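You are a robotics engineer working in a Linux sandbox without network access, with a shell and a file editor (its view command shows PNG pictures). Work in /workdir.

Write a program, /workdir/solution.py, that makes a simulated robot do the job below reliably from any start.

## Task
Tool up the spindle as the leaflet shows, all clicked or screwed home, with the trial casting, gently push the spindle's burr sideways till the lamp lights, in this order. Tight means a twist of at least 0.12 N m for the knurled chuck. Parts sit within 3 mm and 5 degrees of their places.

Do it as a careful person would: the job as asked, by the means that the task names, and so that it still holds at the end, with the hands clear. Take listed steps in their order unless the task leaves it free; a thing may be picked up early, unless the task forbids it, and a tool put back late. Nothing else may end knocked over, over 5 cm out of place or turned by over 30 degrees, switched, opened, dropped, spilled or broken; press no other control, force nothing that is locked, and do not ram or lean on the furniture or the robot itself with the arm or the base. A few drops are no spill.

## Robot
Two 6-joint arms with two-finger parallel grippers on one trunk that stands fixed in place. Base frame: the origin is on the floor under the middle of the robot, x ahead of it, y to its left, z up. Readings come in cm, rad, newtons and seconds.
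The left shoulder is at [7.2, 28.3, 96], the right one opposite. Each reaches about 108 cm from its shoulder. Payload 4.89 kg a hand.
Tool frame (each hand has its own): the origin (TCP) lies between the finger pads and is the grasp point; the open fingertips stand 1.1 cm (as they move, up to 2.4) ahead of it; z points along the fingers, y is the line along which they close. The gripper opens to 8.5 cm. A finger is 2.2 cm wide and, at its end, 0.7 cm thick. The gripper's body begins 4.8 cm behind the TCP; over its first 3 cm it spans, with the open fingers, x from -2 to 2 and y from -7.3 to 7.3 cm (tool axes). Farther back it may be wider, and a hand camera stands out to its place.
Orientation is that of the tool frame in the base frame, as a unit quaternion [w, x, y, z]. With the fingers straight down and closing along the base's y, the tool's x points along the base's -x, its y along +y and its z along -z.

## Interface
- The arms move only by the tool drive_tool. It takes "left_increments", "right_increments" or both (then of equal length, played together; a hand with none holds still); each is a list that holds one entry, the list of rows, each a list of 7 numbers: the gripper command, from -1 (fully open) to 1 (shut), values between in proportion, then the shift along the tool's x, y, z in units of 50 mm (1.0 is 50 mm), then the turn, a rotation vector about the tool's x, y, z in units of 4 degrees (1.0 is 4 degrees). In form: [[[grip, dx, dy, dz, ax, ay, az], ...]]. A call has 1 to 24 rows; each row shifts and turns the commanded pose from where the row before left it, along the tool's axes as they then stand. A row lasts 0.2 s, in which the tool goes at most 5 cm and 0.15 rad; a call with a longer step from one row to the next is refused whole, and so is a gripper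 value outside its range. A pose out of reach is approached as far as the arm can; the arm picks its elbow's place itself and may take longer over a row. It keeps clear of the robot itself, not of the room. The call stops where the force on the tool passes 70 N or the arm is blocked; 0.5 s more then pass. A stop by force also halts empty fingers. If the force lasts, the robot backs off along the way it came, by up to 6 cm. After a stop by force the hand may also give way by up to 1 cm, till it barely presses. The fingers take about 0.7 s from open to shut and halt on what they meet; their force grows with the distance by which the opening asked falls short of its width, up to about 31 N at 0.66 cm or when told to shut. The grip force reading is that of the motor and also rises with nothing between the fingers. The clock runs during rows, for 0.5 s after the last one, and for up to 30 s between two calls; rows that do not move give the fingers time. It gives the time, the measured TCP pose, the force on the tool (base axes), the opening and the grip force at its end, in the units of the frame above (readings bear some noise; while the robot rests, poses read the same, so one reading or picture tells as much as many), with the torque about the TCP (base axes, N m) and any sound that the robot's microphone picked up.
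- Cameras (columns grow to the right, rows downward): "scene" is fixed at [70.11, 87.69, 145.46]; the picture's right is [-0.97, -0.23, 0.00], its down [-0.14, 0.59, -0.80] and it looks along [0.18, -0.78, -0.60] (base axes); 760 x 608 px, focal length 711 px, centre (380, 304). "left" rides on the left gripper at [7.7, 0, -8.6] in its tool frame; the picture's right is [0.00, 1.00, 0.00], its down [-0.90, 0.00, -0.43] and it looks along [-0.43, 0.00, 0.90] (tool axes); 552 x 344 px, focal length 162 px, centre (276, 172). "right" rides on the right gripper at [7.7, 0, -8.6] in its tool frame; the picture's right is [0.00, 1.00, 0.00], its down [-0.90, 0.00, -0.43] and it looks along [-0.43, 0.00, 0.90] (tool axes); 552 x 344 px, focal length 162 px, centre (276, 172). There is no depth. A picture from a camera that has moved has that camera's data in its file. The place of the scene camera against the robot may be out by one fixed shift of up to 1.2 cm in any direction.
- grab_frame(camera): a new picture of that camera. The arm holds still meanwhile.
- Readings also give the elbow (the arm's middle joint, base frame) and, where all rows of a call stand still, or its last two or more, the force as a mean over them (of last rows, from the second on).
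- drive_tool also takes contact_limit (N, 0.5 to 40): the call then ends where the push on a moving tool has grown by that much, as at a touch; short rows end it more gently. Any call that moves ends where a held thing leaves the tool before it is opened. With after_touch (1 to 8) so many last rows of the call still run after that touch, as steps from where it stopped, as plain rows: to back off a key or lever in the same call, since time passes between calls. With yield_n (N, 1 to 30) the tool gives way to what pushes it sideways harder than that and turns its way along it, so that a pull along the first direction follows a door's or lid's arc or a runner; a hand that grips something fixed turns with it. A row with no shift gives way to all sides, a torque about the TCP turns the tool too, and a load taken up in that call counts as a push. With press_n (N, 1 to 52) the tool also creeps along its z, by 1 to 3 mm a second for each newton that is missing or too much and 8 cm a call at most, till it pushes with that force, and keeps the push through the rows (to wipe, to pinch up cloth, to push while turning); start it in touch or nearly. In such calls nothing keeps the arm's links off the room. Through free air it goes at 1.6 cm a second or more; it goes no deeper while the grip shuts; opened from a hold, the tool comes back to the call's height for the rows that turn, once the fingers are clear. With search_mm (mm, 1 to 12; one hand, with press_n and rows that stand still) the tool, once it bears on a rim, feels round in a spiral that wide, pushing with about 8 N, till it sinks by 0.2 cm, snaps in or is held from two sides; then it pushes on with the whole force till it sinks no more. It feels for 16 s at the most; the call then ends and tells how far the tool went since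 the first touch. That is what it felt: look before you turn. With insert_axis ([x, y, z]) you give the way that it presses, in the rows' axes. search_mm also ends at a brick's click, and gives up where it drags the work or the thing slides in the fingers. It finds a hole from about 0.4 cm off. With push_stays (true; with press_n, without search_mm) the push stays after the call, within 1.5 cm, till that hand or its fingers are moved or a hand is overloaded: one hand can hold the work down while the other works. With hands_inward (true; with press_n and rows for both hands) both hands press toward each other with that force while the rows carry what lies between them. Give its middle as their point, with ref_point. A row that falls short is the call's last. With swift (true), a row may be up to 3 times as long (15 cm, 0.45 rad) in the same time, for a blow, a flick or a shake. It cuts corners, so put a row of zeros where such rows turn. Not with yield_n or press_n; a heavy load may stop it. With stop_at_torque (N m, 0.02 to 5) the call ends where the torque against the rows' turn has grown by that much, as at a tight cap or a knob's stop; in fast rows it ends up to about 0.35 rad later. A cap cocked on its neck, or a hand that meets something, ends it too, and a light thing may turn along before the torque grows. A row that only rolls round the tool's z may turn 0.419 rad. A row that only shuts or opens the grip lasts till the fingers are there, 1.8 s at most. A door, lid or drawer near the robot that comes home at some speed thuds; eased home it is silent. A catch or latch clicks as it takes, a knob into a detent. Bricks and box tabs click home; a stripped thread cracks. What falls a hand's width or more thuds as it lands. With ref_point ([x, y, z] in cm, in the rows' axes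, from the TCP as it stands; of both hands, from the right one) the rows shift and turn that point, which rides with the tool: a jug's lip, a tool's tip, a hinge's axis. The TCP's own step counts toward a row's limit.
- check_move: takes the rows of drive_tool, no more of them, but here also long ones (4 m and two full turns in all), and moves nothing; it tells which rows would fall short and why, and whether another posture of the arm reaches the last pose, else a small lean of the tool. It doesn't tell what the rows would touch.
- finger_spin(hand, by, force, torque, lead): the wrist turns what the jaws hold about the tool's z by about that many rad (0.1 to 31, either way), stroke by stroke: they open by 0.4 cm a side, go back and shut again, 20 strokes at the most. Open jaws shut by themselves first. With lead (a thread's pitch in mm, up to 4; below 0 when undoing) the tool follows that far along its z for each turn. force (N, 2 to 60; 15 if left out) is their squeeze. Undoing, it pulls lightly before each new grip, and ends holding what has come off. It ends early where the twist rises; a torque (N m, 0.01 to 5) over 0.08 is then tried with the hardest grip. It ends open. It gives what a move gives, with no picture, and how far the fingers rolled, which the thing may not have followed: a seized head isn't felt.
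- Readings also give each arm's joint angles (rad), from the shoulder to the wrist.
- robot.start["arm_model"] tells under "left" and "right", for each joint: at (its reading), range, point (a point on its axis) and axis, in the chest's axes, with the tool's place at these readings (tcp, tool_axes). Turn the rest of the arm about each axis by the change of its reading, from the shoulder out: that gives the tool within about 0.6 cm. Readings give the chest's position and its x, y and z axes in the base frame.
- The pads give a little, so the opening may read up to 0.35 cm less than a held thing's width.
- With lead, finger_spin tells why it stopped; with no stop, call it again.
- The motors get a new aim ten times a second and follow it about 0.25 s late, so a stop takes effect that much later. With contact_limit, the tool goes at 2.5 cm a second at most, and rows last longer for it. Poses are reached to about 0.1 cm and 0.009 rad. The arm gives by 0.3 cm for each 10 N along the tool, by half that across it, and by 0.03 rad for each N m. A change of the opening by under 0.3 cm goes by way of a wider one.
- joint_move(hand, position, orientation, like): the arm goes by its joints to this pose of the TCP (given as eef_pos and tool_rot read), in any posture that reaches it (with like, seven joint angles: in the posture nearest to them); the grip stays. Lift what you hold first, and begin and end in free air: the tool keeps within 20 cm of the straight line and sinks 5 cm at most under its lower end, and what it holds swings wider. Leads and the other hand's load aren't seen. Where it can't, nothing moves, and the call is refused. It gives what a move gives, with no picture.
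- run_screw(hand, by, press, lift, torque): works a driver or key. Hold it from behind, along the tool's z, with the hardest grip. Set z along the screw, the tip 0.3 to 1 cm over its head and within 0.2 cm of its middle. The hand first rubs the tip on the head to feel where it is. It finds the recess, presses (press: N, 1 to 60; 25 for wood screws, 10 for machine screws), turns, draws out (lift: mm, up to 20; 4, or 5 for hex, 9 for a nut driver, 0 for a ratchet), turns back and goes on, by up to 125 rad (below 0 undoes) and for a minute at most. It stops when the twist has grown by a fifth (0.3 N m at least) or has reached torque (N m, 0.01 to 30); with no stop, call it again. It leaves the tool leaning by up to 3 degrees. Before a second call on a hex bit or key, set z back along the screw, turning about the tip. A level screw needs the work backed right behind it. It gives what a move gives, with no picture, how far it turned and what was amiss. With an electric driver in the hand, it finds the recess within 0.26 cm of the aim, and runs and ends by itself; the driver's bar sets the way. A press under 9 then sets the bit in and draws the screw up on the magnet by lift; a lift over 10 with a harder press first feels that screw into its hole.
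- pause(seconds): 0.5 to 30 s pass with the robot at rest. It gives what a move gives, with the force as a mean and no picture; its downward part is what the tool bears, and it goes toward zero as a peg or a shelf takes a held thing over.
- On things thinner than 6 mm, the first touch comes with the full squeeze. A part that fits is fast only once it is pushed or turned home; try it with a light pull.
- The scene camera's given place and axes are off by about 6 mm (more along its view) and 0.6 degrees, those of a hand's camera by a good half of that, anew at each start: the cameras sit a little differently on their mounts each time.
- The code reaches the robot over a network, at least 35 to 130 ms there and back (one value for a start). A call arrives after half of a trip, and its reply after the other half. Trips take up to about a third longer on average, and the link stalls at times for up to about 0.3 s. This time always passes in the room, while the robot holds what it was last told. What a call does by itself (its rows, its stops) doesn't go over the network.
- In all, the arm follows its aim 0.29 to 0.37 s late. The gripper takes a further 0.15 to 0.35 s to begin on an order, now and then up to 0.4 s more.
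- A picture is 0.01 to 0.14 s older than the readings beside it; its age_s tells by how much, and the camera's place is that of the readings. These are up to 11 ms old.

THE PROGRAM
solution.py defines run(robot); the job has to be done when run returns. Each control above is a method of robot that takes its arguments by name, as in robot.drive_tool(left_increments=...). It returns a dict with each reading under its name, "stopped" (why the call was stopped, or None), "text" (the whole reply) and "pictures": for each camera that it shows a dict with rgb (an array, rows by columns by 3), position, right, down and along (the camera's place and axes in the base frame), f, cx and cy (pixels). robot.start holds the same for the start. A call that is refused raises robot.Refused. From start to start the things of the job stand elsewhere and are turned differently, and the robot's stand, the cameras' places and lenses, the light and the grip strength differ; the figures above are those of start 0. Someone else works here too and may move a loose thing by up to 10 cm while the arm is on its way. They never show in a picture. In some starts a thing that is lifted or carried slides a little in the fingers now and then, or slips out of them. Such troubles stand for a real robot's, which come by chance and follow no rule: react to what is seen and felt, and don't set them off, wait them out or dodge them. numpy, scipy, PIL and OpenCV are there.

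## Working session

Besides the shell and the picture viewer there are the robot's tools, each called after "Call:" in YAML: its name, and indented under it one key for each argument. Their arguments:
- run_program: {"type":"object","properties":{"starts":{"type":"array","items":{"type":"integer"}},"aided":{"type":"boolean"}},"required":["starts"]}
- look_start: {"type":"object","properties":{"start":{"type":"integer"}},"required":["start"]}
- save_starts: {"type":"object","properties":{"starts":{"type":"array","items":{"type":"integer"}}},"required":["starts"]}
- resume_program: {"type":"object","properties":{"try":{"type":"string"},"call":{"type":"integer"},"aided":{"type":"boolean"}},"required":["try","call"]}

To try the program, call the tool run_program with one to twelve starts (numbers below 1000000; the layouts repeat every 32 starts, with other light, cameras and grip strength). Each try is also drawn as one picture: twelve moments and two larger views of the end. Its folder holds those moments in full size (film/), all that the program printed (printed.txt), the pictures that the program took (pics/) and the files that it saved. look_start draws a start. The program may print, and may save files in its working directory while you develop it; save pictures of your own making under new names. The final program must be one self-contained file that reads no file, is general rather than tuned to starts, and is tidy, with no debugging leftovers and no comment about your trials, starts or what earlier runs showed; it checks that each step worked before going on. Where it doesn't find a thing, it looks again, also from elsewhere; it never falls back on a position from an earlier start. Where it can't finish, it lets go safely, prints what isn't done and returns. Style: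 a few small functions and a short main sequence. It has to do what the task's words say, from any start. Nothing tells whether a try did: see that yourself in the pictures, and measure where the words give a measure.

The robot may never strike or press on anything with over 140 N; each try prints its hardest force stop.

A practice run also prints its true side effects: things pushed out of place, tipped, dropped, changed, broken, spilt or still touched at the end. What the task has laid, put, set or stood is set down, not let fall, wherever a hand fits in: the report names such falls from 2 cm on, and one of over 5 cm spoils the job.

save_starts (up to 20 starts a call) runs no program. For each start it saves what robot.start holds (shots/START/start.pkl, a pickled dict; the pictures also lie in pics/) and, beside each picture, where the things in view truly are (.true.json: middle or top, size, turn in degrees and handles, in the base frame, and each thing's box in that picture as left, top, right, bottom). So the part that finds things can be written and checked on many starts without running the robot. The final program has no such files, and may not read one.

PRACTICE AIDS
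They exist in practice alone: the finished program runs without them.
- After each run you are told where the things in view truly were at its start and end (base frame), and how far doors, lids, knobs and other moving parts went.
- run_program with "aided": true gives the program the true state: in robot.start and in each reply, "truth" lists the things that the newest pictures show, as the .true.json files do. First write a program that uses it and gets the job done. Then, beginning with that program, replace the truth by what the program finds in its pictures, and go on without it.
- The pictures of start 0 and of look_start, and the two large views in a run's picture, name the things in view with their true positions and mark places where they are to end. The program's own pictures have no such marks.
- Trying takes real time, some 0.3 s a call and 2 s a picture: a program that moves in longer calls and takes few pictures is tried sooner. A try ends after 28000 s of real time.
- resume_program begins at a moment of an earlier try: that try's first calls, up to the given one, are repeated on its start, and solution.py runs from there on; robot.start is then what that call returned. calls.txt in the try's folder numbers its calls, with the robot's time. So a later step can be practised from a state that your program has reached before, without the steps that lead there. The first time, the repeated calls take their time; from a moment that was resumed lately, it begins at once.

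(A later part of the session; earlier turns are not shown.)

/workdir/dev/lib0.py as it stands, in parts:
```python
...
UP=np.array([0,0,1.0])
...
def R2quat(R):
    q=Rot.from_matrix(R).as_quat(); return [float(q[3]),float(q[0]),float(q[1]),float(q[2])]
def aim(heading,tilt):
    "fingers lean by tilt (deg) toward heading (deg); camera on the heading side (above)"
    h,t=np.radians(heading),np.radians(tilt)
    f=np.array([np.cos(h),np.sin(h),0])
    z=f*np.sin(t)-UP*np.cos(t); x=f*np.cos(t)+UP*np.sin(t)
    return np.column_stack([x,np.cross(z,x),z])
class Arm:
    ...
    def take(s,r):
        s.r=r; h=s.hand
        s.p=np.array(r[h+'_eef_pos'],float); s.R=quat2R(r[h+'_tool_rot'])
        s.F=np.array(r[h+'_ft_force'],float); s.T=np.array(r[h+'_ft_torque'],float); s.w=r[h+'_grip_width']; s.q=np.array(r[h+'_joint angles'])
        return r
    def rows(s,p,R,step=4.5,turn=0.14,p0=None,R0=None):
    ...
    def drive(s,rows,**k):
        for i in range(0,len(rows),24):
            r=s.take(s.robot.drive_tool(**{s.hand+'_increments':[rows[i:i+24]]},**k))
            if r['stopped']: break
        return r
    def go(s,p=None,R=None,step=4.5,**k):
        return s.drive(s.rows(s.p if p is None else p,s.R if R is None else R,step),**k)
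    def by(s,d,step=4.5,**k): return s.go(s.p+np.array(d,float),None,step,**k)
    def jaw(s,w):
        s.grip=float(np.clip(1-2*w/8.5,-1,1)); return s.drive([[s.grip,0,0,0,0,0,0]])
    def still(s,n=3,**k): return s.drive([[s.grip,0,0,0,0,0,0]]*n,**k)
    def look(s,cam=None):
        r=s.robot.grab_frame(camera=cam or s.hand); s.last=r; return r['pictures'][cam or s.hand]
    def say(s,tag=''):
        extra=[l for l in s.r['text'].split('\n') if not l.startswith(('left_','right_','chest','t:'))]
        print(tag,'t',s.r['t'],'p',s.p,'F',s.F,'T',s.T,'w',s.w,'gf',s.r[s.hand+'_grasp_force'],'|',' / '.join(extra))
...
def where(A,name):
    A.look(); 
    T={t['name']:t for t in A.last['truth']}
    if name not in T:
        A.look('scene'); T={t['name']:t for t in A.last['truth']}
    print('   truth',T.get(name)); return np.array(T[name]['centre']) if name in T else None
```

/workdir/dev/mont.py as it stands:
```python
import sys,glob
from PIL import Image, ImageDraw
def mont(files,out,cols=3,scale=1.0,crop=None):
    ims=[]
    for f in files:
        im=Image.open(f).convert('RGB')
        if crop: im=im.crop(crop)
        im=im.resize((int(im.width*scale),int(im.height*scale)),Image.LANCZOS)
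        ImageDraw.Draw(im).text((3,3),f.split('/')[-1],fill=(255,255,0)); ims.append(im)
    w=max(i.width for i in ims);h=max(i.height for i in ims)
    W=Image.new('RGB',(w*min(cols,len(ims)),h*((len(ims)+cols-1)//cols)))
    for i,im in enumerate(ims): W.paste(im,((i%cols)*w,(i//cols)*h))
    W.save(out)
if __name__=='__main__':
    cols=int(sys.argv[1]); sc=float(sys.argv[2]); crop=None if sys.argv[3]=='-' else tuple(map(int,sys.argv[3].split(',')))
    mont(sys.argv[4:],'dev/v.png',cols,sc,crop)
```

```bash
cd /workdir; head -12 runs/005_start1/printed.txt | cut -c1-90; cat runs/005_start1/calls.txt | tr '\n' ';'; ls runs/005_start1/pics | grep png; python3 dev/mont.py 3 2.5 170,100,380,300 $(ls runs/005_start1/pics/*right.png | tail -6)
```

```text
go t 3.9 p [ 70.   -24.97  99.96] F [0.6 0.1 0.4] T [-0.01  0.01  0.02] w 8.52 gf 0.1 | ri
[-0.22  0.32  0.    1.8   2.25  0.79  1.75] [-0.18 -0.08 -0.01]
pause t 5.0 p [ 69.99 -25.    99.99] F [-0.5  0.1  0.3] T [-0.02  0.    0.  ] w 8.52 gf 0.
pause t 6.6 p [ 69.99 -25.    99.99] F [-0.4  0.   0.7] T [-0.01  0.   -0.03] w 8.52 gf 0.
still t 7.8 p [ 69.99 -25.    99.99] F [-0.3 -0.5  0.6] T [0.04 0.01 0.04] w 8.52 gf 0.0 |
still t 8.9 p [ 69.99 -25.    99.99] F [-0.4 -0.2  0.2] T [ 0.   -0.02 -0.03] w 8.52 gf 0.
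by 10 t 10.3 p [ 70.   -14.55  99.98] F [-0.5 -0.3  0.4] T [-0.01  0.    0.  ] w 8.52 gf 0
still t 11.5 p [ 70.   -14.58  99.99] F [ 0.   1.1 -0.1] T [-0.01  0.   -0.03] w 8.52 gf 0
by -10 slow t 14.2 p [ 70.08 -24.86 100.09] F [0.6 0.6 0. ] T [ 0.01 -0.01  0.03] w 8.52 g
still t 15.4 p [ 70.07 -24.85 100.08] F [ 0.1 -0.1  0.3] T [-0.02  0.02  0.02] w 8.52 gf 0
by .1 t 16.4 p [ 70.13 -25.   100.12] F [-0.6 -1.  -0.1] T [ 0.02 -0.02  0.01] w 8.52 gf 0
by .1 t 17.3 p [ 70.24 -24.99 100.11] F [-0.8 -0.4  0.4] T [ 0.01 -0.03 -0.03] w 8.52 gf 0
1 3.9 s drive_tool;2 5.0 s pause;3 6.6 s pause;4 7.8 s drive_tool;5 8.9 s drive_tool;6 10.3 s drive_tool;7 11.5 s drive_tool;8 14.2 s drive_tool;9 15.4 s drive_tool;10 16.4 s drive_tool;11 17.3 s drive_tool;12 18.3 s drive_tool;13 20.3 s drive_tool;14 21.6 s drive_tool;15 23.0 s drive_tool;16 24.4 s drive_tool;17 24.5 s grab_frame;18 25.9 s drive_tool;19 27.6 s drive_tool;20 29.0 s drive_tool;21 30.4 s drive_tool;22 31.7 s drive_tool;23 31.8 s grab_frame;24 33.2 s drive_tool;25 34.6 s drive_tool;26 35.9 s drive_tool;27 37.3 s drive_tool;28 37.4 s grab_frame;29 40.1 s drive_tool;30 40.2 s grab_frame;31 41.2 s drive_tool;32 43.2 s drive_tool;33 43.3 s grab_frame;34 44.3 s drive_tool;35 44.4 s grab_frame;000_left.png
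000_right.png
000_scene.png
020_right.png
028_right.png
034_right.png
036_right.png
040_right.png
042_right.png
```

View /workdir/dev/v.png

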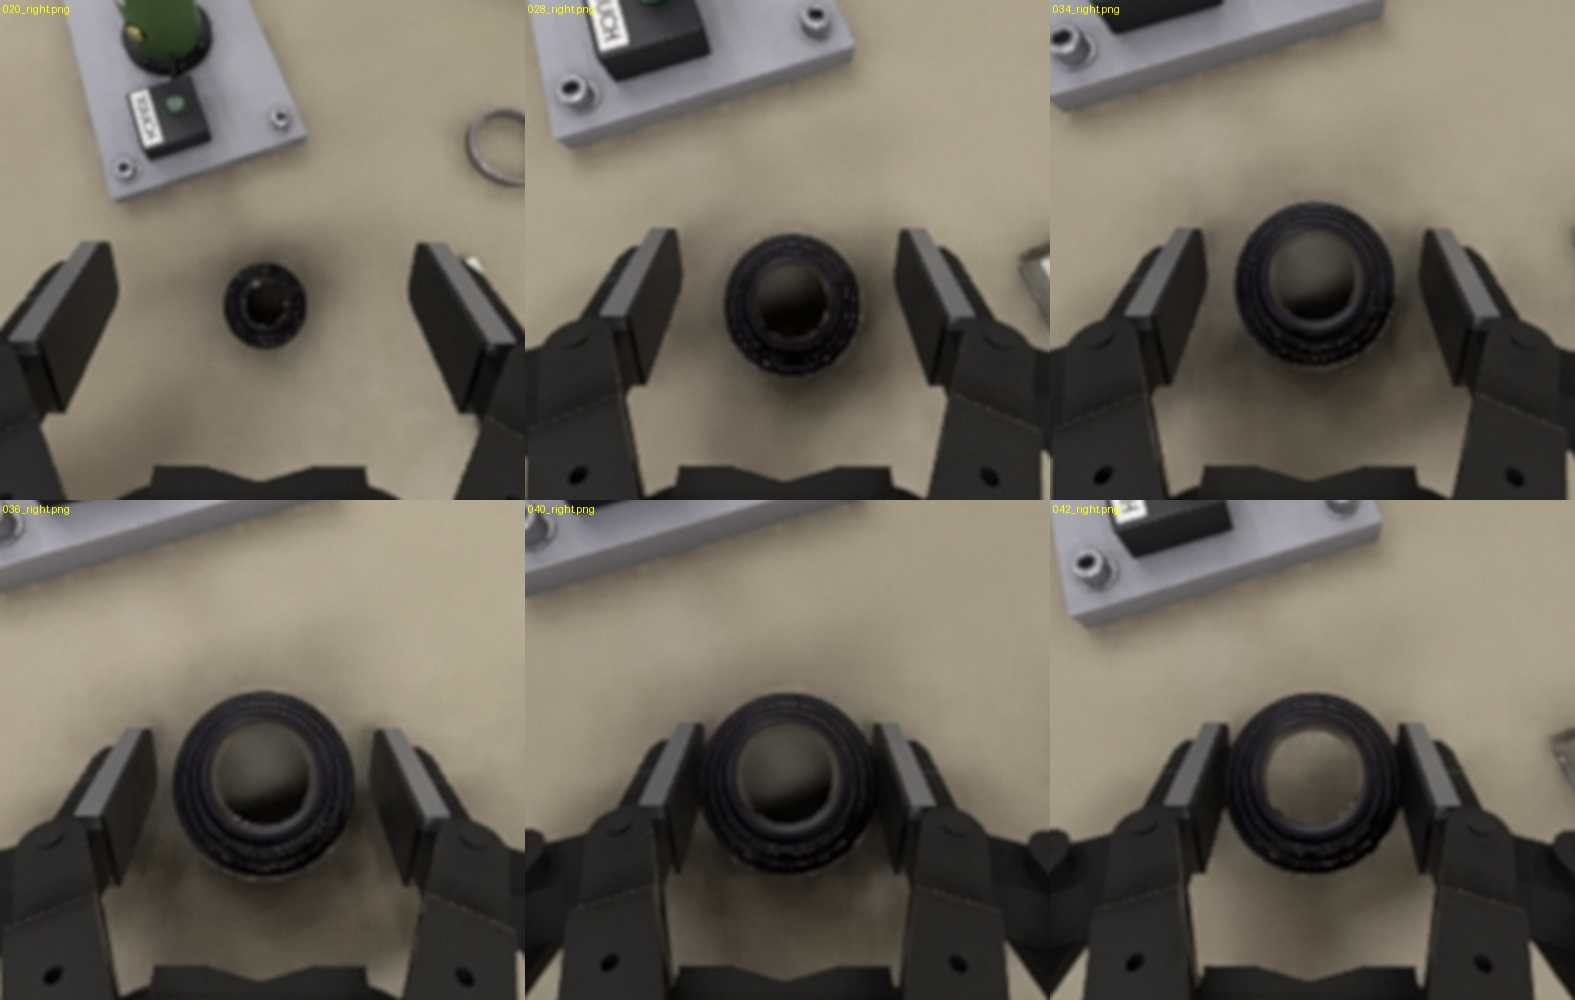

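```bash
cd /workdir; cat > dev/e3.py <<'E'
def run(robot):
    A=Arm(robot,'right')
    R=aim(70,45)
    A.go([70,-25,100],R); A.still(2)
    def test(tag,d,n,step,reps=6,**k):
        E=[];An=[];p00=A.p.copy();R00=A.R.copy()
        for i in range(reps):
            dd=np.array(d)*(1 if i%2==0 else -1)
            p0=A.p.copy();R0=A.R.copy()
            row=[A.grip,*(A.R.T@dd/n/5),0,0,0]
            A.drive([[float(v) for v in row]]*n+[[A.grip,0,0,0,0,0,0]]*2,**k)
            E.append((A.p-p0-dd)*10); An.append(Rot.from_matrix(R0.T@A.R).as_rotvec()*57.3)
        print(tag,' '.join(str(e).replace(' ','').replace('[','(') if 0 else '(%.1f %.1f %.1f)'%tuple(e) for e in E),'rot rms %.2f'%np.sqrt(np.mean(np.square(An))),'net',(A.p-p00)*10)
    test('0.002',[0.002,0,0],1,0)
    test('0.02',[0.02,0,0],1,0)
    test('0.05',[0.05,0,0],1,0)
    test('0.2',[0.2,0,0],1,0)
    test('1',[1,0,0],1,0)
    test('1/10',[1,0,0],10,0)
    test('1/20 z',[0,0,1],20,0)
    test('4',[4,0,0],1,0)
    test('4/10',[4,0,0],10,0)
    test('12/3',[0,12,0],3,0)
    test('12/12',[0,12,0],12,0)
    test('1/5 z contact',[0,0,1],5,0,contact_limit=5)
    for i in range(6):
        p=np.array([70,-25,100+i%2]); A.take(robot.joint_move(hand='right',position=[float(v) for v in p],orientation=R2quat(R))); print('jm',(A.p-p)*10,Rot.from_matrix(R.T@A.R).as_rotvec()*57.3,A.r['t'])
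    p0=A.p.copy(); A.still(4,press_n=2,insert_axis=[float(v) for v in A.R.T@-UP]); A.say('press'); print(A.p-p0)
E
cat dev/lib0.py dev/e3.py > solution.py; sed -i 's/if not l.startswith((.left_.,.right_.,.chest.,.t:.))/if not l.startswith(("left_","right_","chest","t:","right joints","left joints"))/' dev/lib0.py; cat dev/lib0.py dev/e3.py > solution.py
```

```text
(no output)
```

Call:
run_program:
  starts: [1]

```text
start 1: the program ran to its end; ended at 176 s after 81 calls; force stops 0; side effects: none; picture: runs/006_start1/film.png
truly, at the start (base frame, cm): rubber boot middle [75.3, -12.7, 75.6], turned 40.0 degrees; clamp ring middle [95.4, -8.4, 74.5], turned -51.0 degrees; knurled chuck middle [66.3, -28.7, 75.6], turned -77.0 degrees; round burr middle [74.2, -25.1, 76.4], turned -161.0 degrees; trial casting middle [74.0, 26.6, 76.3], turned 179.0 degrees; test spindle middle [75.0, 8.0, 79.4], turned -90.0 degrees; test spindle nose middle [75.0, 8.0, 88.5], turned to 0.0 degrees (shut -4.0, open 4.0); barrel burr middle [86.5, -25.0, 76.8], turned -90.0 degrees; test spindle gimbal middle [75.0, 8.0, 84.6], turned to 0.0 degrees (shut -4.0, open 4.0); tapered burr middle [86.5, -17.0, 76.9], turned -90.0 degrees
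truly, at the end (base frame, cm): rubber boot middle [75.3, -12.7, 75.6], turned 40.0 degrees; clamp ring middle [95.4, -8.4, 74.5], turned -51.0 degrees; knurled chuck middle [66.3, -28.7, 75.6], turned -77.0 degrees; round burr middle [74.2, -25.1, 76.4], turned -161.0 degrees; trial casting middle [74.0, 26.6, 76.3], turned 179.0 degrees; test spindle middle [75.0, 8.0, 79.4], turned -90.0 degrees; barrel burr middle [86.5, -25.0, 76.8], turned -90.0 degrees; tapered burr middle [86.5, -17.0, 76.9], turned -90.0 degrees; test spindle nose middle [75.0, 8.0, 88.5], turned to 0.0 degrees (shut -4.0, open 4.0); test spindle gimbal middle [75.0, 8.0, 84.6], turned to 0.0 degrees (shut -4.0, open 4.0)
truly, parts that move: test spindle nose turns from -4 (shut) to 4 (open) degrees: 0 at the start, 0 to 0 on the way, 0 at the end; test spindle gimbal turns from -4 (shut) to 4 (open) degrees: 0 at the start, 0 to 0 on the way, 0 at the end
0.002 (-0.0 0.0 0.0) (0.0 0.0 0.0) (-0.0 0.0 0.0) (0.0 0.0 0.0) (-0.0 0.0 0.0) (0.0 0.0 0.0) rot rms 0.00 net [0. 0. 0.]
0.02 (0.9 -0.3 0.2) (-0.2 -1.0 -0.2) (-0.2 0.0 0.0) (-0.4 1.2 0.3) (-0.2 0.0 0.0) (0.2 0.0 0.0) rot rms 0.00 net [ 0.1 -0.1  0.3]
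0.05 (-0.5 0.0 0.0) (0.5 0.0 0.0) (-0.5 0.0 0.0) (0.5 0.0 0.0) (-0.3 1.1 0.2) (0.5 0.0 0.0) rot rms 0.00 net [0.2 1.1 0.2]
0.2 (-0.1 -0.4 -0.5) (-0.1 -0.5 -0.8) (-0.1 -0.4 1.0) (0.1 0.1 0.0) (-1.0 0.0 0.0) (0.2 0.6 -0.2) rot rms 0.00 net [-1.  -0.6 -0.5]
1 (-0.1 -0.6 -0.8) (0.1 0.2 0.8) (0.1 -1.2 -0.3) (0.6 -0.7 0.7) (-0.6 1.4 1.0) (-0.1 -1.1 0.1) rot rms 0.00 net [ 0.  -2.   1.5]
1/10 (-0.2 0.5 -1.9) (2.0 0.8 -0.4) (-1.5 0.4 1.1) (0.4 -1.2 -0.5) (-0.9 0.0 0.9) (1.3 1.9 -0.9) rot rms 0.00 net [ 1.1  2.4 -1.7]
1/20 z (-0.3 -0.1 1.6) (-0.3 -1.5 -1.4) (0.0 0.6 0.5) (0.2 0.4 -0.9) (-0.1 -0.5 1.6) (0.1 0.4 -1.5) rot rms 0.00 net [-0.4 -0.7 -0.1]
4 (0.7 0.3 -1.3) (0.5 0.0 0.9) (-0.5 0.0 -0.7) (-1.7 -0.2 -1.4) (-1.4 -1.6 2.5) (-1.2 -1.6 -1.5) rot rms 0.00 net [-3.6 -3.1 -1.5]
4/10 (4.8 1.8 1.2) (0.3 2.5 0.5) (-1.6 -2.0 -0.1) (0.4 1.3 0.2) (-0.1 0.3 0.8) (0.0 -1.2 -1.4) rot rms 0.00 net [3.8 2.7 1.2]
12/3 (1.7 -2.6 1.8) (-1.3 0.0 0.5) (-0.9 2.7 -2.3) (1.5 0.1 2.9) (-2.2 0.6 0.7) (-0.6 -3.1 -3.8) rot rms 0.00 net [-1.8 -2.3 -0.2]
12/12 (2.5 4.1 1.2) (0.6 -1.0 0.2) (0.3 -0.3 -0.6) (-2.6 -1.2 -0.3) (1.7 1.7 2.6) (-1.1 -1.5 -1.4) rot rms 0.00 net [1.4 1.8 1.7]
1/5 z contact (1.1 0.6 -1.3) (0.3 0.6 0.4) (-1.0 0.1 -0.3) (0.2 0.0 0.4) (-0.6 -0.9 0.2) (1.0 -0.4 0.2) rot rms 0.00 net [ 1.   0.  -0.4]
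jm [0.  0.4 0.3] [ 0.13 -0.01 -0.11] 169.2
jm [-0.2  0.3 -0.5] [ 0.13 -0.01 -0.11] 170.2
jm [0.  0.3 0.1] [ 0.13 -0.01 -0.11] 171.2
jm [-0.2  0.4  0.2] [ 0.13 -0.01 -0.11] 172.2
jm [-0.1  0.3  0. ] [ 0.13 -0.01 -0.11] 173.2
jm [-0.1  0.3 -0.3] [ 0.13 -0.01 -0.11] 174.2
press t 175.8 p [ 69.99 -24.97 100.72] F [ 0.3 -0.5  0.6] T [0.01 0.   0.01] w 8.52 gf 0.1 | 
[ 0.    0.   -0.25]
```

```bash
cd /workdir; cat >> dev/lib0.py <<'E'
def jm(A,p,R=None):
    A.take(A.robot.joint_move(hand=A.hand,position=[float(v) for v in p],orientation=R2quat(A.R if R is None else R)))
def press(A,n,N,d=-UP,**k):
    return A.still(n,press_n=N,insert_axis=[float(v) for v in A.R.T@np.array(d,float)],**k)
def fwd(h): return np.array([np.cos(np.radians(h)),np.sin(np.radians(h)),0])
E
cat > dev/e4.py <<'E'
def run(robot):
    A=Arm(robot,'right'); A.grip=1.0
    R=aim(70,45); f=fwd(70); S=np.array([75,8,0.])
    A.by([0,0,18]); A.go(S-0.446*f+UP*96.5,R)
    for d in ([0,0,0],[0.03,0,0],[0.06,0,0],[0.06,0.05,0],[0,0,0]):
        p=S-0.446*f+UP*96+d; jm(A,p,R); print('jm',(A.p-p)*10,Rot.from_matrix(R.T@A.R).as_rotvec()*57.3)
    where(A,'rubber boot')
    for i in range(6):
        press(A,8,4); A.say('press')
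        if i in (1,3): where(A,'rubber boot')
        if A.F[2]>2.5: break
    where(A,'rubber boot')
    for N in (4,8,12,16,20,25):
        r=press(A,8,N); A.say('press %d'%N)
    where(A,'rubber boot'); A.look('scene')
E
cat dev/lib0.py dev/e4.py > solution.py
```

```text
(no output)
```

Call:
resume_program:
  try: "runs/005_start1"
  call: 35
  aided: true

```text
start 1: the program ran to its end; ended at 82 s after 25 calls; force stops 0; side effects: ts boot is still touched; picture: runs/007_start1/film.png
truly, at the start (base frame, cm): rubber boot middle [75.3, -12.7, 75.6], turned 40.0 degrees; clamp ring middle [95.4, -8.4, 74.5], turned -51.0 degrees; knurled chuck middle [66.3, -28.7, 75.6], turned -77.0 degrees; round burr middle [74.2, -25.1, 76.4], turned -161.0 degrees; trial casting middle [74.0, 26.6, 76.3], turned 179.0 degrees; test spindle middle [75.0, 8.0, 79.4], turned -90.0 degrees; test spindle nose middle [75.0, 8.0, 88.5], turned to 0.0 degrees (shut -4.0, open 4.0); barrel burr middle [86.5, -25.0, 76.8], turned -90.0 degrees; test spindle gimbal middle [75.0, 8.0, 84.6], turned to 0.0 degrees (shut -4.0, open 4.0); tapered burr middle [86.5, -17.0, 76.9], turned -90.0 degrees
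truly, at the end (base frame, cm): rubber boot middle [75.0, 8.0, 85.5], turned 40.0 degrees; clamp ring middle [95.4, -8.4, 74.5], turned -51.0 degrees; knurled chuck middle [66.3, -28.7, 75.6], turned -77.0 degrees; round burr middle [74.2, -25.1, 76.4], turned -161.0 degrees; trial casting middle [74.0, 26.6, 76.3], turned 179.0 degrees; test spindle middle [75.0, 8.0, 79.4], turned -90.0 degrees; test spindle gimbal middle [75.0, 8.0, 84.6], turned to 0.0 degrees (shut -4.0, open 4.0); test spindle nose middle [75.0, 8.0, 88.5], turned to 0.0 degrees (shut -4.0, open 4.0); tapered burr middle [86.5, -17.0, 76.9], turned -90.0 degrees; barrel burr middle [86.5, -25.0, 76.8], turned -90.0 degrees; leaflet middle [112.6, 25.9, 87.3], turned -100.0 degrees
truly, parts that move: test spindle nose turns from -4 (shut) to 4 (open) degrees: 0 at the start, 0 to 0 on the way, 0 at the end; test spindle gimbal turns from -4 (shut) to 4 (open) degrees: 0 at the start, 0 to 0 on the way, 0 at the end
jm [0.03 0.49 0.2 ] [-0.31 -0.03 -0.12]
jm [-0.17  0.29  0.1 ] [-0.31 -0.03 -0.12]
jm [-0.47  0.39  0.2 ] [-0.31 -0.03 -0.12]
jm [-0.57 -0.11  0.2 ] [-0.31 -0.03 -0.12]
jm [0.13 0.39 0.2 ] [-0.31 -0.03 -0.12]
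   truth {'name': 'rubber boot', 'centre': [75.0, 8.0, 95.3], 'size': [5.2, 5.2, 3.2], 'yaw': 40.0, 'tilt': 0, 'foot_top_z': [93.7, 97.0]}
press t 55.0 p [74.86  7.59 94.67] F [-0.7  0.   0.7] T [-0.02 -0.01  0.04] w 5.22 gf 34.7 | 
press t 57.4 p [74.87  7.58 93.3 ] F [-0.7 -0.9  0.1] T [-0.06  0.03 -0.03] w 5.22 gf 34.0 | 
   truth {'name': 'rubber boot', 'centre': [75.0, 8.0, 92.6], 'size': [5.2, 5.2, 3.2], 'yaw': 40.0, 'tilt': 0, 'foot_top_z': [91.0, 94.2]}
press t 59.8 p [74.81  7.59 91.94] F [0.1 0.3 0.8] T [0.01 0.01 0.01] w 5.22 gf 34.6 | 
press t 62.2 p [74.84  7.61 90.65] F [-0.3  0.   0.8] T [0.   0.03 0.01] w 5.22 gf 34.6 | 
   truth {'name': 'rubber boot', 'centre': [75.0, 8.0, 90.0], 'size': [5.2, 5.2, 3.2], 'yaw': 40.0, 'tilt': 0, 'foot_top_z': [88.4, 91.6]}
press t 64.7 p [74.83  7.6  89.31] F [-0.4 -0.5  0. ] T [ 0.04 -0.04  0.  ] w 5.22 gf 34.4 | 
press t 67.0 p [74.86  7.61 87.94] F [0.9 0.1 0.2] T [-0.02  0.01 -0.02] w 5.22 gf 34.3 | 
   truth {'name': 'rubber boot', 'centre': [75.0, 8.0, 87.3], 'size': [5.2, 5.2, 3.2], 'yaw': 40.0, 'tilt': 0, 'foot_top_z': [85.7, 88.9]}
press 4 t 69.5 p [74.82  7.58 86.67] F [ 1.7 -0.5 -0.1] T [ 0.   -0.02 -0.01] w 5.22 gf 34.2 | 
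press 8 t 71.9 p [74.84  7.54 86.17] F [-1.4  0.7  9.9] T [-0.05  0.04 -0.01] w 5.22 gf 34.5 | heard: snap
press 12 t 74.3 p [74.84  7.54 86.17] F [-1.1 -1.  12.2] T [ 0.    0.13 -0.04] w 5.22 gf 34.5 | 
press 16 t 76.6 p [74.84  7.54 86.17] F [-1.4 -0.1 16.7] T [ 0.06  0.09 -0.04] w 5.22 gf 34.9 | 
press 20 t 79.0 p [74.83  7.54 86.16] F [-2.  -1.3 19.9] T [ 0.12  0.14 -0.07] w 5.22 gf 34.9 | 
press 25 t 81.4 p [74.83  7.54 86.13] F [-2.6 -0.1 25. ] T [ 0.12  0.11 -0.02] w 5.22 gf 35.0 | 
   truth {'name': 'rubber boot', 'centre': [75.0, 8.0, 85.5], 'size': [5.2, 5.2, 3.2], 'yaw': 40.0, 'tilt': 0, 'foot_top_z': [83.9, 87.1]}
```

```bash
cd /workdir; tail -3 runs/007_start1/calls.txt; python3 dev/mont.py 3 2.5 170,100,380,300 $(ls runs/007_start1/pics/*right.png | tail -5) ; python3 - <<'E'
from PIL import Image; import glob
W=Image.open('dev/v.png'); s=Image.open(sorted(glob.glob('runs/007_start1/pics/*scene.png'))[-1]).crop((240,200,450,400)).resize((525,500),Image.LANCZOS); W.paste(s,(1050,500)); W.save('dev/v.png')
E
```

```text
58 81.4 s drive_tool
59 81.5 s grab_frame
60 81.6 s grab_frame
```

View /workdir/dev/v.png

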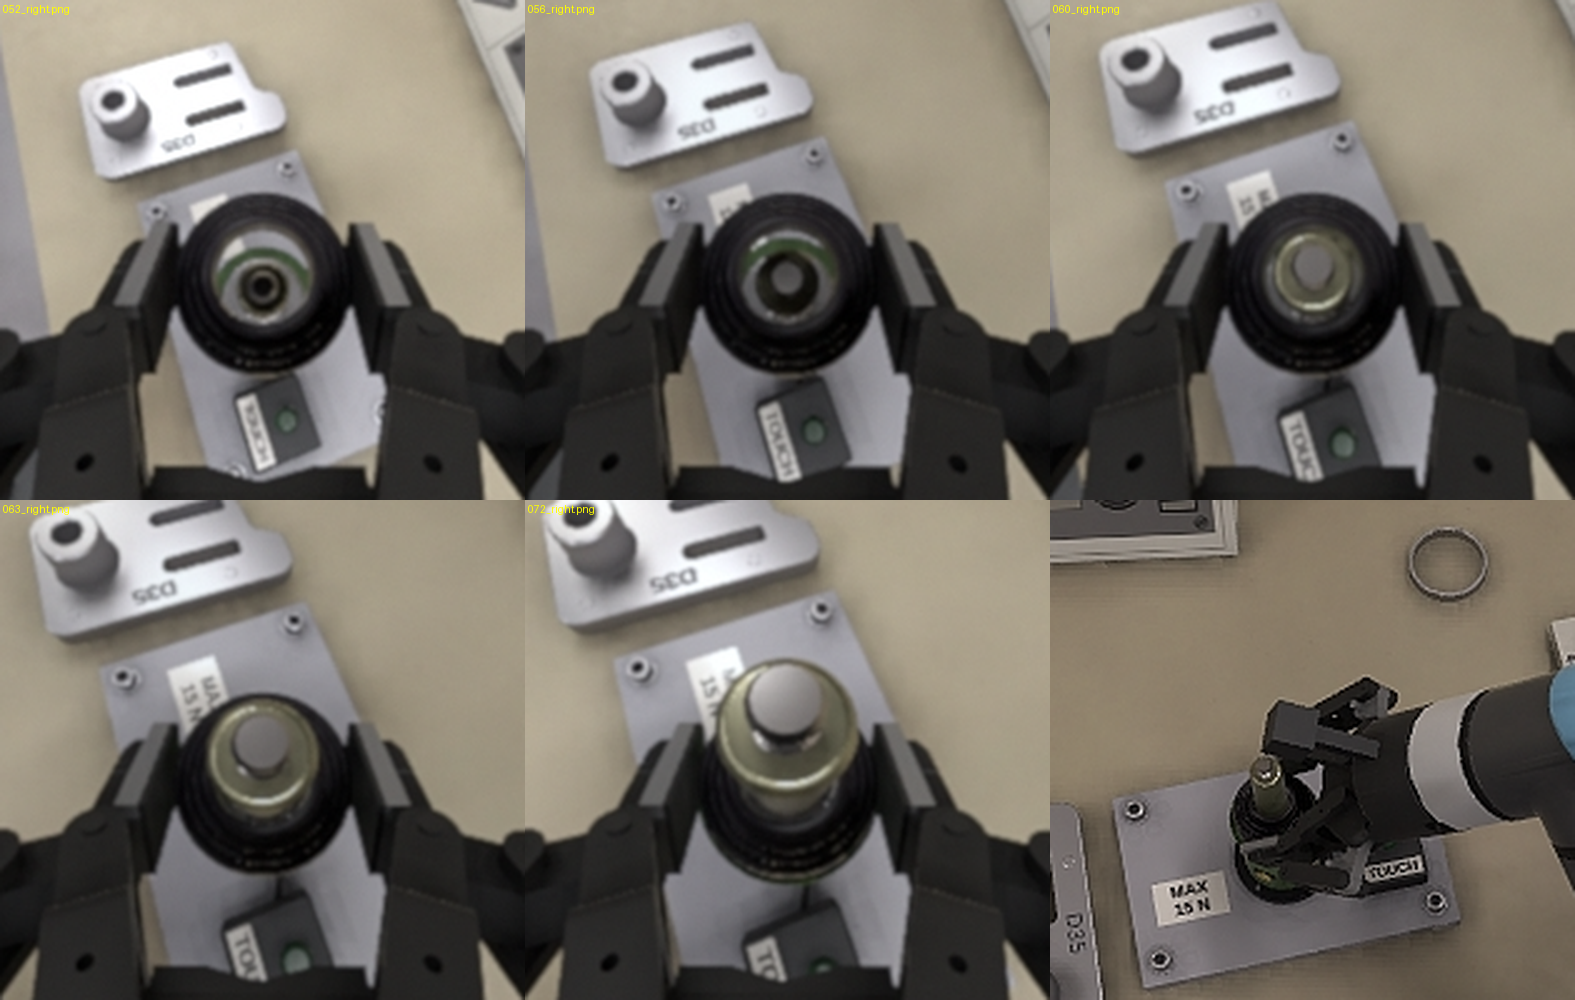

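```bash
cd /workdir; cat >> dev/lib0.py <<'E'
def pick(A,name,h,t,ahead,z,w):
    R=aim(h,t); f=fwd(h)
    A.look('scene'); T={q['name']:q for q in A.last['truth']}
    A.jaw(w)
    c=np.array(T[name]['centre'])
    A.go([c[0],c[1],max(A.p[2],95)],R); A.go([c[0],c[1],85],R); c=where(A,name)
    A.go(np.array([c[0],c[1],z+4])-ahead*f,R); c=where(A,name)
    jm(A,np.array([c[0],c[1],z+1.5])-ahead*f,R); A.look()
    A.go(np.array([c[0],c[1],z])-ahead*f,R,step=0.5,contact_limit=4); A.say('down'); A.look()
    A.jaw(0); A.say('shut'); A.look()
    off=(c-A.p)@f
    A.by([0,0,3]); A.say('lift'); where(A,name)
    return off
E
cat > dev/e5.py <<'E'
def run(robot):
    A=Arm(robot,'right'); A.grip=1.0
    R=aim(70,45); f=fwd(70); S=np.array([75,8,0.])
    A.by([0,0,1.2],step=0.3,contact_limit=30); A.say('pull')
    press(A,5,2); A.say('relax')
    A.jaw(7); A.say('open'); A.by([0,0,14]); A.say('up'); where(A,'rubber boot')
    off=pick(A,'clamp ring',40,45,0.55,76.25,7.2)
    A.by([0,0,18]); A.go(S-off*f+UP*97,R); jm(A,S-off*f+UP*96,R); where(A,'clamp ring')
    A.by([0,0,-7],step=1,contact_limit=4); A.say('down'); where(A,'clamp ring')
    for i in range(4):
        press(A,8,4); A.say('press')
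        if A.F[2]>2.5: break
    where(A,'clamp ring')
    for N in (4,8,12,16,20,25):
        r=press(A,8,N); A.say('press %d'%N)
    where(A,'clamp ring')
    press(A,5,2); A.say('relax')
    A.jaw(7.5); A.say('open'); A.by([0,0,14]); A.say('up'); where(A,'clamp ring')
    off=pick(A,'knurled chuck',70,45,0.55,76.5,4.5)
    A.by([0,0,18]); A.go(S-off*f+UP*97,R); jm(A,S-off*f+UP*96,R); where(A,'knurled chuck')
E
cat dev/lib0.py dev/e5.py > solution.py
```

```text
(no output)
```

Call:
resume_program:
  try: "runs/007_start1"
  call: 60
  aided: true

```text
start 1: the program ran to its end; ended at 150 s after 58 calls; force stops 0; side effects: ts chuck is still touched; picture: runs/008_start1/film.png
truly, at the start (base frame, cm): rubber boot middle [75.3, -12.7, 75.6], turned 40.0 degrees; clamp ring middle [95.4, -8.4, 74.5], turned -51.0 degrees; knurled chuck middle [66.3, -28.7, 75.6], turned -77.0 degrees; round burr middle [74.2, -25.1, 76.4], turned -161.0 degrees; trial casting middle [74.0, 26.6, 76.3], turned 179.0 degrees; test spindle middle [75.0, 8.0, 79.4], turned -90.0 degrees; test spindle nose middle [75.0, 8.0, 88.5], turned to 0.0 degrees (shut -4.0, open 4.0); barrel burr middle [86.5, -25.0, 76.8], turned -90.0 degrees; test spindle gimbal middle [75.0, 8.0, 84.6], turned to 0.0 degrees (shut -4.0, open 4.0); tapered burr middle [86.5, -17.0, 76.9], turned -90.0 degrees
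truly, at the end (base frame, cm): rubber boot middle [75.0, 8.0, 85.5], turned 30.0 degrees; clamp ring middle [75.0, 7.9, 85.1], turned -30.0 degrees; knurled chuck middle [75.0, 8.0, 95.1], turned -76.0 degrees; trial casting middle [74.0, 26.6, 76.3], turned 179.0 degrees; test spindle middle [75.0, 8.0, 79.4], turned -90.0 degrees; test spindle nose middle [75.0, 8.0, 88.5], turned to -0.0 degrees (shut -4.0, open 4.0); leaflet middle [112.6, 25.9, 87.3], turned -100.0 degrees
truly, parts that move: test spindle nose turns from -4 (shut) to 4 (open) degrees: 0 at the start, -0.2 to 0 on the way, -0 at the end; test spindle gimbal turns from -4 (shut) to 4 (open) degrees: 0 at the start, 0 to 0.3 on the way, 0 at the end
top_z': [93.7, 94.9]}
down t 109.7 p [74.79  7.43 88.94] F [ 0.6 -0.3 -0.6] T [ 0.02 -0.01 -0.02] w 5.79 gf 32.1 | 
   truth {'name': 'clamp ring', 'centre': [74.9, 7.7, 87.3], 'size': [5.9, 5.9, 1.1], 'yaw': -29.0, 'tilt': 1, 'foot_top_z': [86.7, 87.8]}
press t 112.2 p [74.79  7.48 87.75] F [-0.8  2.8  2.8] T [ 0.1  -0.03  0.01] w 5.79 gf 32.0 | heard: snap
   truth {'name': 'clamp ring', 'centre': [74.9, 7.8, 86.1], 'size': [5.9, 5.9, 1.1], 'yaw': -29.0, 'tilt': 1, 'foot_top_z': [85.5, 86.7]}
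press 4 t 114.7 p [74.76  7.47 87.72] F [-0.1  1.2  2.5] T [ 0.11 -0.03  0.04] w 5.79 gf 32.4 | 
press 8 t 117.0 p [74.78  7.51 87.06] F [0.9 3.5 4.3] T [ 0.18 -0.11  0.02] w 5.79 gf 32.4 | 
press 12 t 119.4 p [74.79  7.54 86.82] F [ 2.7  3.5 10.3] T [ 0.08 -0.03 -0.02] w 5.79 gf 32.1 | 
press 16 t 121.8 p [74.78  7.53 86.8 ] F [ 2.1  2.2 16.2] T [ 0.05 -0.06  0.  ] w 5.79 gf 32.0 | 
press 20 t 124.1 p [74.8   7.52 86.71] F [ 2.3  3.2 18.7] T [ 0.11 -0.04  0.1 ] w 5.76 gf 32.2 | 
press 25 t 126.5 p [74.8   7.49 86.32] F [ 2.9  2.8 24.5] T [ 0.15 -0.03  0.22] w 5.76 gf 31.8 | 
   truth {'name': 'clamp ring', 'centre': [75.0, 7.9, 85.1], 'size': [5.9, 5.9, 1.1], 'yaw': -29.0, 'tilt': 13, 'foot_top_z': [83.8, 86.3]}
relax t 128.4 p [74.82  7.5  86.33] F [5.2 3.3 1.8] T [ 0.08 -0.15  0.16] w 5.76 gf 31.5 | 
open t 130.6 p [74.82  7.5  86.32] F [ 0.4  1.1 -0.8] T [-0.02 -0.03 -0.01] w 7.51 gf 0.1 | 
up t 132.1 p [ 74.86   7.37 100.39] F [-0.7  0.1 -0.2] T [ 0.    0.01 -0.03] w 7.51 gf 0.1 | 
   truth {'name': 'clamp ring', 'centre': [75.0, 7.9, 85.1], 'size': [5.9, 5.9, 1.1], 'yaw': -30.0, 'tilt': 12, 'foot_top_z': [83.8, 86.3]}
   truth {'name': 'knurled chuck', 'centre': [66.3, -28.7, 75.6], 'size': [2.4, 2.4, 3.2], 'yaw': -77.0, 'tilt': 0, 'foot_top_z': [74.0, 77.2]}
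   truth {'name': 'knurled chuck', 'centre': [66.3, -28.7, 75.6], 'size': [2.4, 2.4, 3.2], 'yaw': -77.0, 'tilt': 0, 'foot_top_z': [74.0, 77.2]}
down t 141.7 p [ 66.11 -29.15  76.47] F [0.4 0.2 0.5] T [ 0.   -0.01  0.  ] w 4.47 gf 0.1 | 
shut t 143.2 p [ 66.11 -29.17  76.52] F [-1.   1.1  0.8] T [0.02 0.02 0.01] w 2.38 gf 34.6 | 
lift t 144.3 p [ 66.01 -29.14  79.46] F [ 0.1 -1.1  0. ] T [-0.02 -0.05  0.  ] w 2.38 gf 34.6 | 
   truth {'name': 'knurled chuck', 'centre': [66.2, -28.7, 78.6], 'size': [2.4, 2.4, 3.2], 'yaw': -76.0, 'tilt': 0, 'foot_top_z': [77.0, 80.2]}
   truth {'name': 'knurled chuck', 'centre': [75.0, 8.0, 95.1], 'size': [2.4, 2.4, 3.2], 'yaw': -76.0, 'tilt': 0, 'foot_top_z': [93.5, 96.7]}
```

```bash
cd /workdir; head -14 runs/008_start1/printed.txt | cut -c1-170; cat runs/008_start1/calls.txt | tail -58 | tr '\n' ';' | sed 's/drive_tool/D/g; s/grab_frame/G/g'; ls runs/008_start1/pics/*right.png | tail -16 | xargs -n1 basename | tr '\n' ' '; python3 dev/mont.py 4 2 170,100,380,300 $(ls runs/008_start1/pics/*right.png | tail -16 | sed -n '3,10p;13,16p')
```

```text
pull t 83.1 p [74.89  7.77 86.14] F [3.7 8.2 3.3] T [ 0.21  0.02 -0.1 ] w 5.09 gf 31.2 | heard: pop
relax t 84.9 p [74.91  7.78 86.14] F [3.2 5.3 2.1] T [0.21 0.08 0.  ] w 5.09 gf 31.7 | heard: snap
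open t 86.9 p [74.91  7.78 86.14] F [-0.8  1.1  1.1] T [-0.03  0.02  0.03] w 7.01 gf 0.0 | heard: pop
up t 88.5 p [ 74.75   7.38 100.26] F [-0.7  0.5  0.6] T [0.05 0.02 0.01] w 7.01 gf 0.0 | 
   truth {'name': 'rubber boot', 'centre': [75.0, 8.0, 85.5], 'size': [5.2, 5.2, 3.2], 'yaw': 30.0, 'tilt': 0, 'foot_top_z': [83.9, 87.1]}
   truth {'name': 'clamp ring', 'centre': [95.4, -8.4, 74.5], 'size': [5.9, 5.9, 1.1], 'yaw': -51.0, 'tilt': 0, 'foot_top_z': [74.0, 75.1]}
   truth {'name': 'clamp ring', 'centre': [95.4, -8.4, 74.5], 'size': [5.9, 5.9, 1.1], 'yaw': -51.0, 'tilt': 0, 'foot_top_z': [74.0, 75.1]}
down t 98.0 p [95.09 -8.85 76.25] F [0.  0.8 0.3] T [ 0.   -0.01  0.01] w 7.2 gf 0.0 | 
shut t 100.1 p [95.08 -8.86 76.25] F [-0.4 -0.5  0.2] T [ 0.05 -0.03  0.  ] w 5.87 gf 34.8 | 
lift t 101.2 p [95.12 -9.04 79.36] F [-0.6 -0.6  0.2] T [ 0.01 -0.03  0.04] w 5.87 gf 34.7 | 
   truth {'name': 'clamp ring', 'centre': [95.6, -8.7, 77.7], 'size': [5.9, 5.9, 1.1], 'yaw': -51.0, 'tilt': 0, 'foot_top_z': [77.2, 78.3]}
   truth {'name': 'clamp ring', 'centre': [75.0, 7.8, 94.3], 'size': [5.9, 5.9, 1.1], 'yaw': -29.0, 'tilt': 1, 'foot_top_z': [93.7, 94.9]}
down t 109.7 p [74.79  7.43 88.94] F [ 0.6 -0.3 -0.6] T [ 0.02 -0.01 -0.02] w 5.79 gf 32.1 | 
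   truth {'name': 'clamp ring', 'centre': [74.9, 7.7, 87.3], 'size': [5.9, 5.9, 1.1], 'yaw': -29.0, 'tilt': 1, 'foot_top_z': [86.7, 87.8]}
61 83.1 s D;62 84.9 s D;63 86.9 s D;64 88.5 s D;65 88.5 s G;66 88.7 s G;67 90.3 s D;68 92.3 s D;69 93.9 s D;70 94.0 s G;71 95.2 s D;72 95.2 s G;73 96.3 s joint_move;74 96.4 s G;75 98.0 s D;76 98.0 s G;77 100.1 s D;78 100.2 s G;79 101.2 s D;80 101.3 s G;81 102.8 s D;82 105.0 s D;83 106.0 s joint_move;84 106.1 s G;85 109.7 s D;86 109.8 s G;87 112.2 s D;88 112.3 s G;89 114.7 s D;90 117.0 s D;91 119.4 s D;92 121.8 s D;93 124.1 s D;94 126.5 s D;95 126.6 s G;96 128.4 s D;97 130.6 s D;98 132.1 s D;99 132.2 s G;100 132.3 s G;101 133.7 s D;102 136.3 s D;103 137.9 s D;104 137.9 s G;105 138.9 s D;106 139.0 s G;107 140.1 s joint_move;108 140.2 s G;109 141.7 s D;110 141.8 s G;111 143.2 s D;112 143.3 s G;113 144.3 s D;114 144.4 s G;115 146.0 s D;116 148.5 s D;117 149.5 s joint_move;118 149.6 s G;091_right.png 093_right.png 096_right.png 098_right.png 103_right.png 105_right.png 108_right.png 117_right.png 121_right.png 126_right.png 128_right.png 131_right.png 133_right.png 135_right.png 137_right.png 142_right.png 
```

View /workdir/dev/v.png

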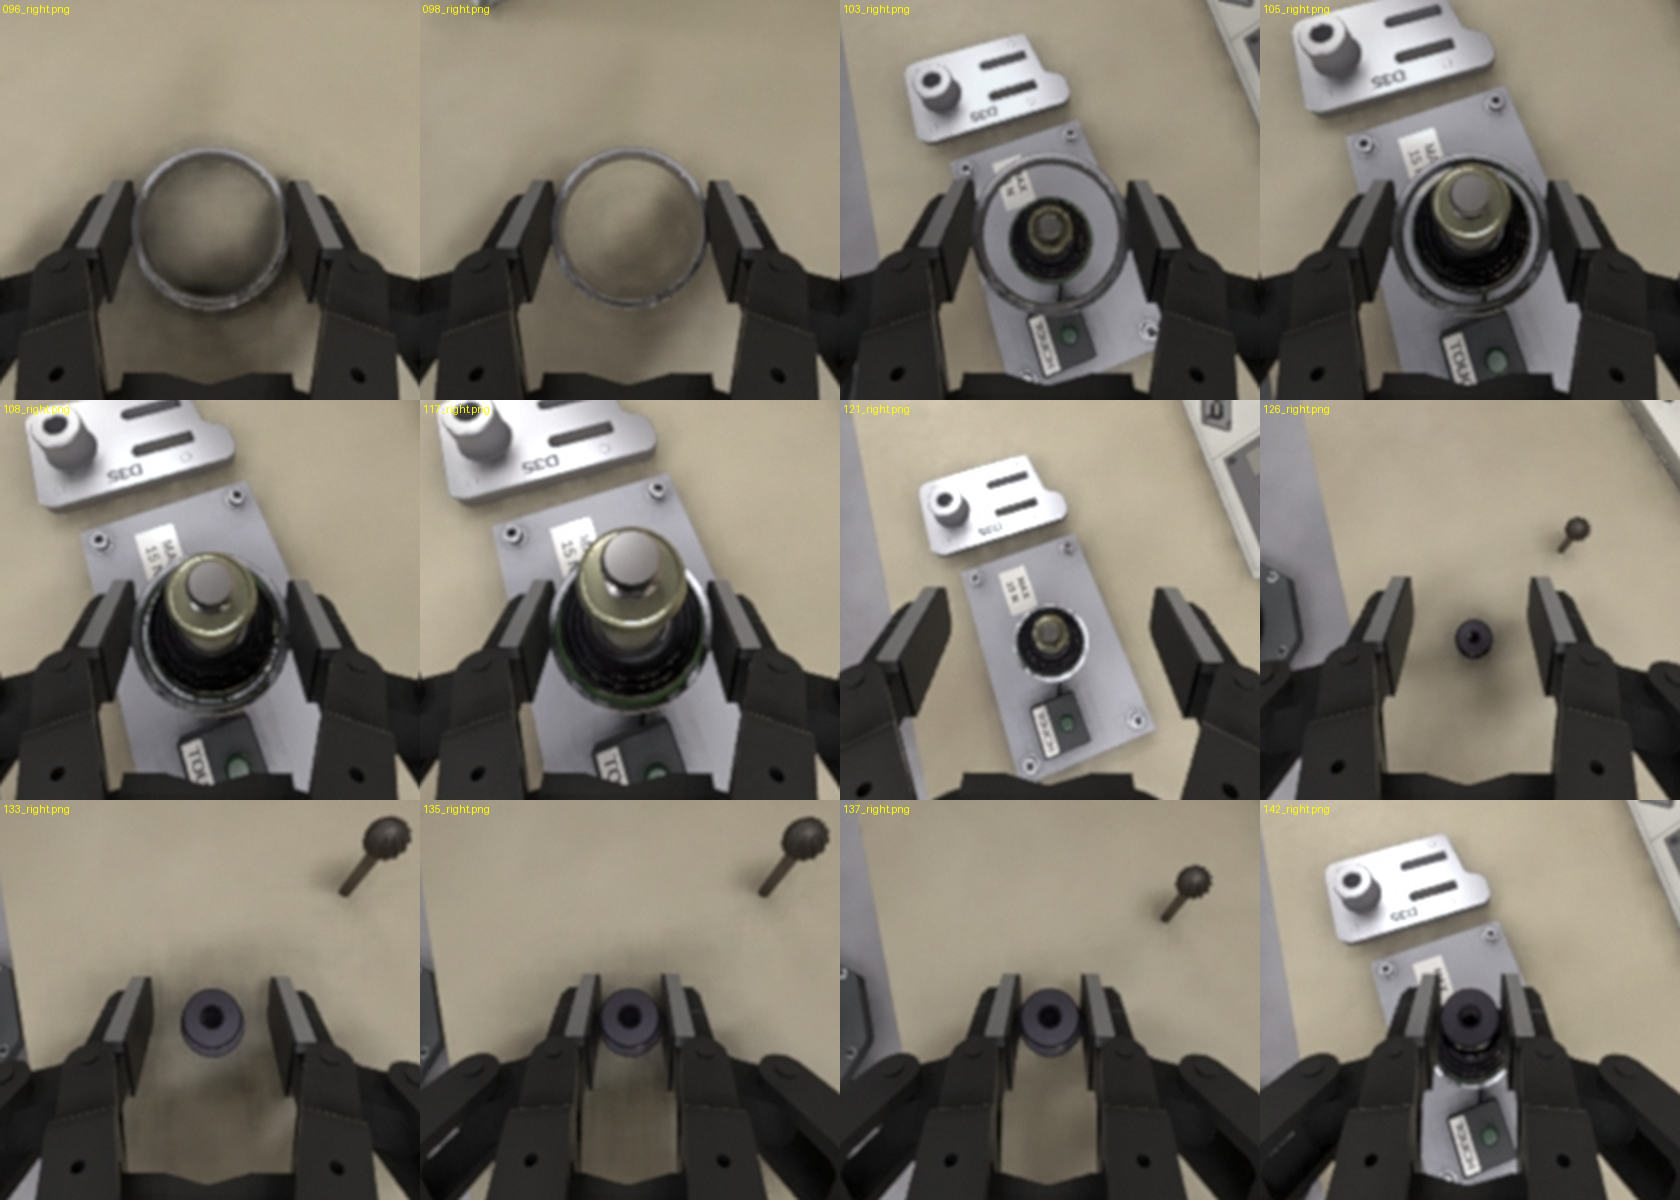

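```bash
cd /workdir; sed -n 52,56p runs/007_start1/calls.txt; cat > dev/e6.py <<'E'
def run(robot):
    A=Arm(robot,'right'); A.grip=1.0; A.say('start')
    R=aim(70,45); f=fwd(70); S=np.array([75,8,0.])
    A.take(robot.pause(seconds=1)); A.say('pause')
    A.still(3); A.say('still')
    for i in range(8):
        A.drive(A.rows(A.p+UP*0.15,A.R)+[[1.0,0,0,0,0,0,0]]*3); A.say('up')
    where(A,'rubber boot')
E
cat dev/lib0.py dev/e6.py > solution.py
```

```text
52 67.2 s grab_frame
53 69.5 s drive_tool
54 71.9 s drive_tool
55 74.3 s drive_tool
56 76.6 s drive_tool
```

Call:
resume_program:
  try: "runs/007_start1"
  call: 55
  aided: true

```text
start 1: the program ran to its end; ended at 90 s after 11 calls; force stops 0; side effects: ts boot is still touched; picture: runs/009_start1/film.png
truly, at the start (base frame, cm): rubber boot middle [75.3, -12.7, 75.6], turned 40.0 degrees; clamp ring middle [95.4, -8.4, 74.5], turned -51.0 degrees; knurled chuck middle [66.3, -28.7, 75.6], turned -77.0 degrees; round burr middle [74.2, -25.1, 76.4], turned -161.0 degrees; trial casting middle [74.0, 26.6, 76.3], turned 179.0 degrees; test spindle middle [75.0, 8.0, 79.4], turned -90.0 degrees; test spindle nose middle [75.0, 8.0, 88.5], turned to 0.0 degrees (shut -4.0, open 4.0); barrel burr middle [86.5, -25.0, 76.8], turned -90.0 degrees; test spindle gimbal middle [75.0, 8.0, 84.6], turned to 0.0 degrees (shut -4.0, open 4.0); tapered burr middle [86.5, -17.0, 76.9], turned -90.0 degrees
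truly, at the end (base frame, cm): rubber boot middle [74.9, 8.0, 86.0], turned 36.0 degrees; clamp ring middle [95.4, -8.4, 74.5], turned -51.0 degrees; knurled chuck middle [66.3, -28.7, 75.6], turned -77.0 degrees; trial casting middle [74.0, 26.6, 76.3], turned 179.0 degrees; test spindle middle [75.0, 8.0, 79.4], turned -90.0 degrees; test spindle nose middle [75.0, 8.0, 88.5], turned to 0.0 degrees (shut -4.0, open 4.0); test spindle gimbal middle [75.0, 8.0, 84.6], turned to 0.0 degrees (shut -4.0, open 4.0); tapered burr middle [86.5, -17.0, 76.9], turned -90.0 degrees; barrel burr middle [86.5, -25.0, 76.8], turned -90.0 degrees; leaflet middle [112.6, 25.9, 87.3], turned -100.0 degrees
truly, parts that move: test spindle nose turns from -4 (shut) to 4 (open) degrees: 0 at the start, 0 to 0 on the way, 0 at the end; test spindle gimbal turns from -4 (shut) to 4 (open) degrees: 0 at the start, 0 to 0 on the way, 0 at the end
start t 74.1 p [74.89  7.68 86.15] F [ 3.4  3.2 11.3] T [ 0.28  0.2  -0.01] w 5.18 gf 33.7 | 
pause t 75.7 p [74.89  7.68 86.15] F [3.5 2.8 9.6] T [ 0.25  0.17 -0.01] w 5.18 gf 34.0 | 
still t 77.0 p [74.89  7.68 86.15] F [ 3.9  2.4 10.7] T [ 0.27  0.25 -0.04] w 5.18 gf 33.5 | 
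up t 78.6 p [74.89  7.68 86.15] F [3.8 3.8 6.8] T [0.19 0.11 0.  ] w 5.18 gf 33.9 | 
up t 80.2 p [74.89  7.68 86.15] F [3.4 2.3 5.7] T [ 0.21  0.08 -0.06] w 5.18 gf 34.3 | 
up t 81.7 p [74.89  7.68 86.15] F [4.1 4.1 3. ] T [0.16 0.07 0.05] w 5.18 gf 33.8 | 
up t 83.3 p [74.89  7.68 86.15] F [ 4.4  2.  -0.7] T [0.23 0.03 0.03] w 5.18 gf 33.8 | 
up t 84.9 p [74.89  7.68 86.16] F [ 5.6  3.1 -2. ] T [ 0.24  0.14 -0.01] w 5.18 gf 33.8 | 
up t 86.6 p [74.81  7.71 86.46] F [1.7 0.3 0.3] T [-0.04 -0.01 -0.03] w 5.18 gf 34.3 | heard: pop
up t 88.2 p [74.82  7.67 86.48] F [ 2.4  2.2 -1.5] T [ 0.05 -0.01 -0.01] w 5.18 gf 33.4 | 
up t 89.7 p [74.84  7.67 86.68] F [ 1.1 -0.3  0.1] T [ 0.   -0.01  0.01] w 5.18 gf 34.3 | 
   truth {'name': 'rubber boot', 'centre': [74.9, 8.0, 86.0], 'size': [5.2, 5.2, 3.2], 'yaw': 36.0, 'tilt': 0, 'foot_top_z': [84.4, 87.7]}
```

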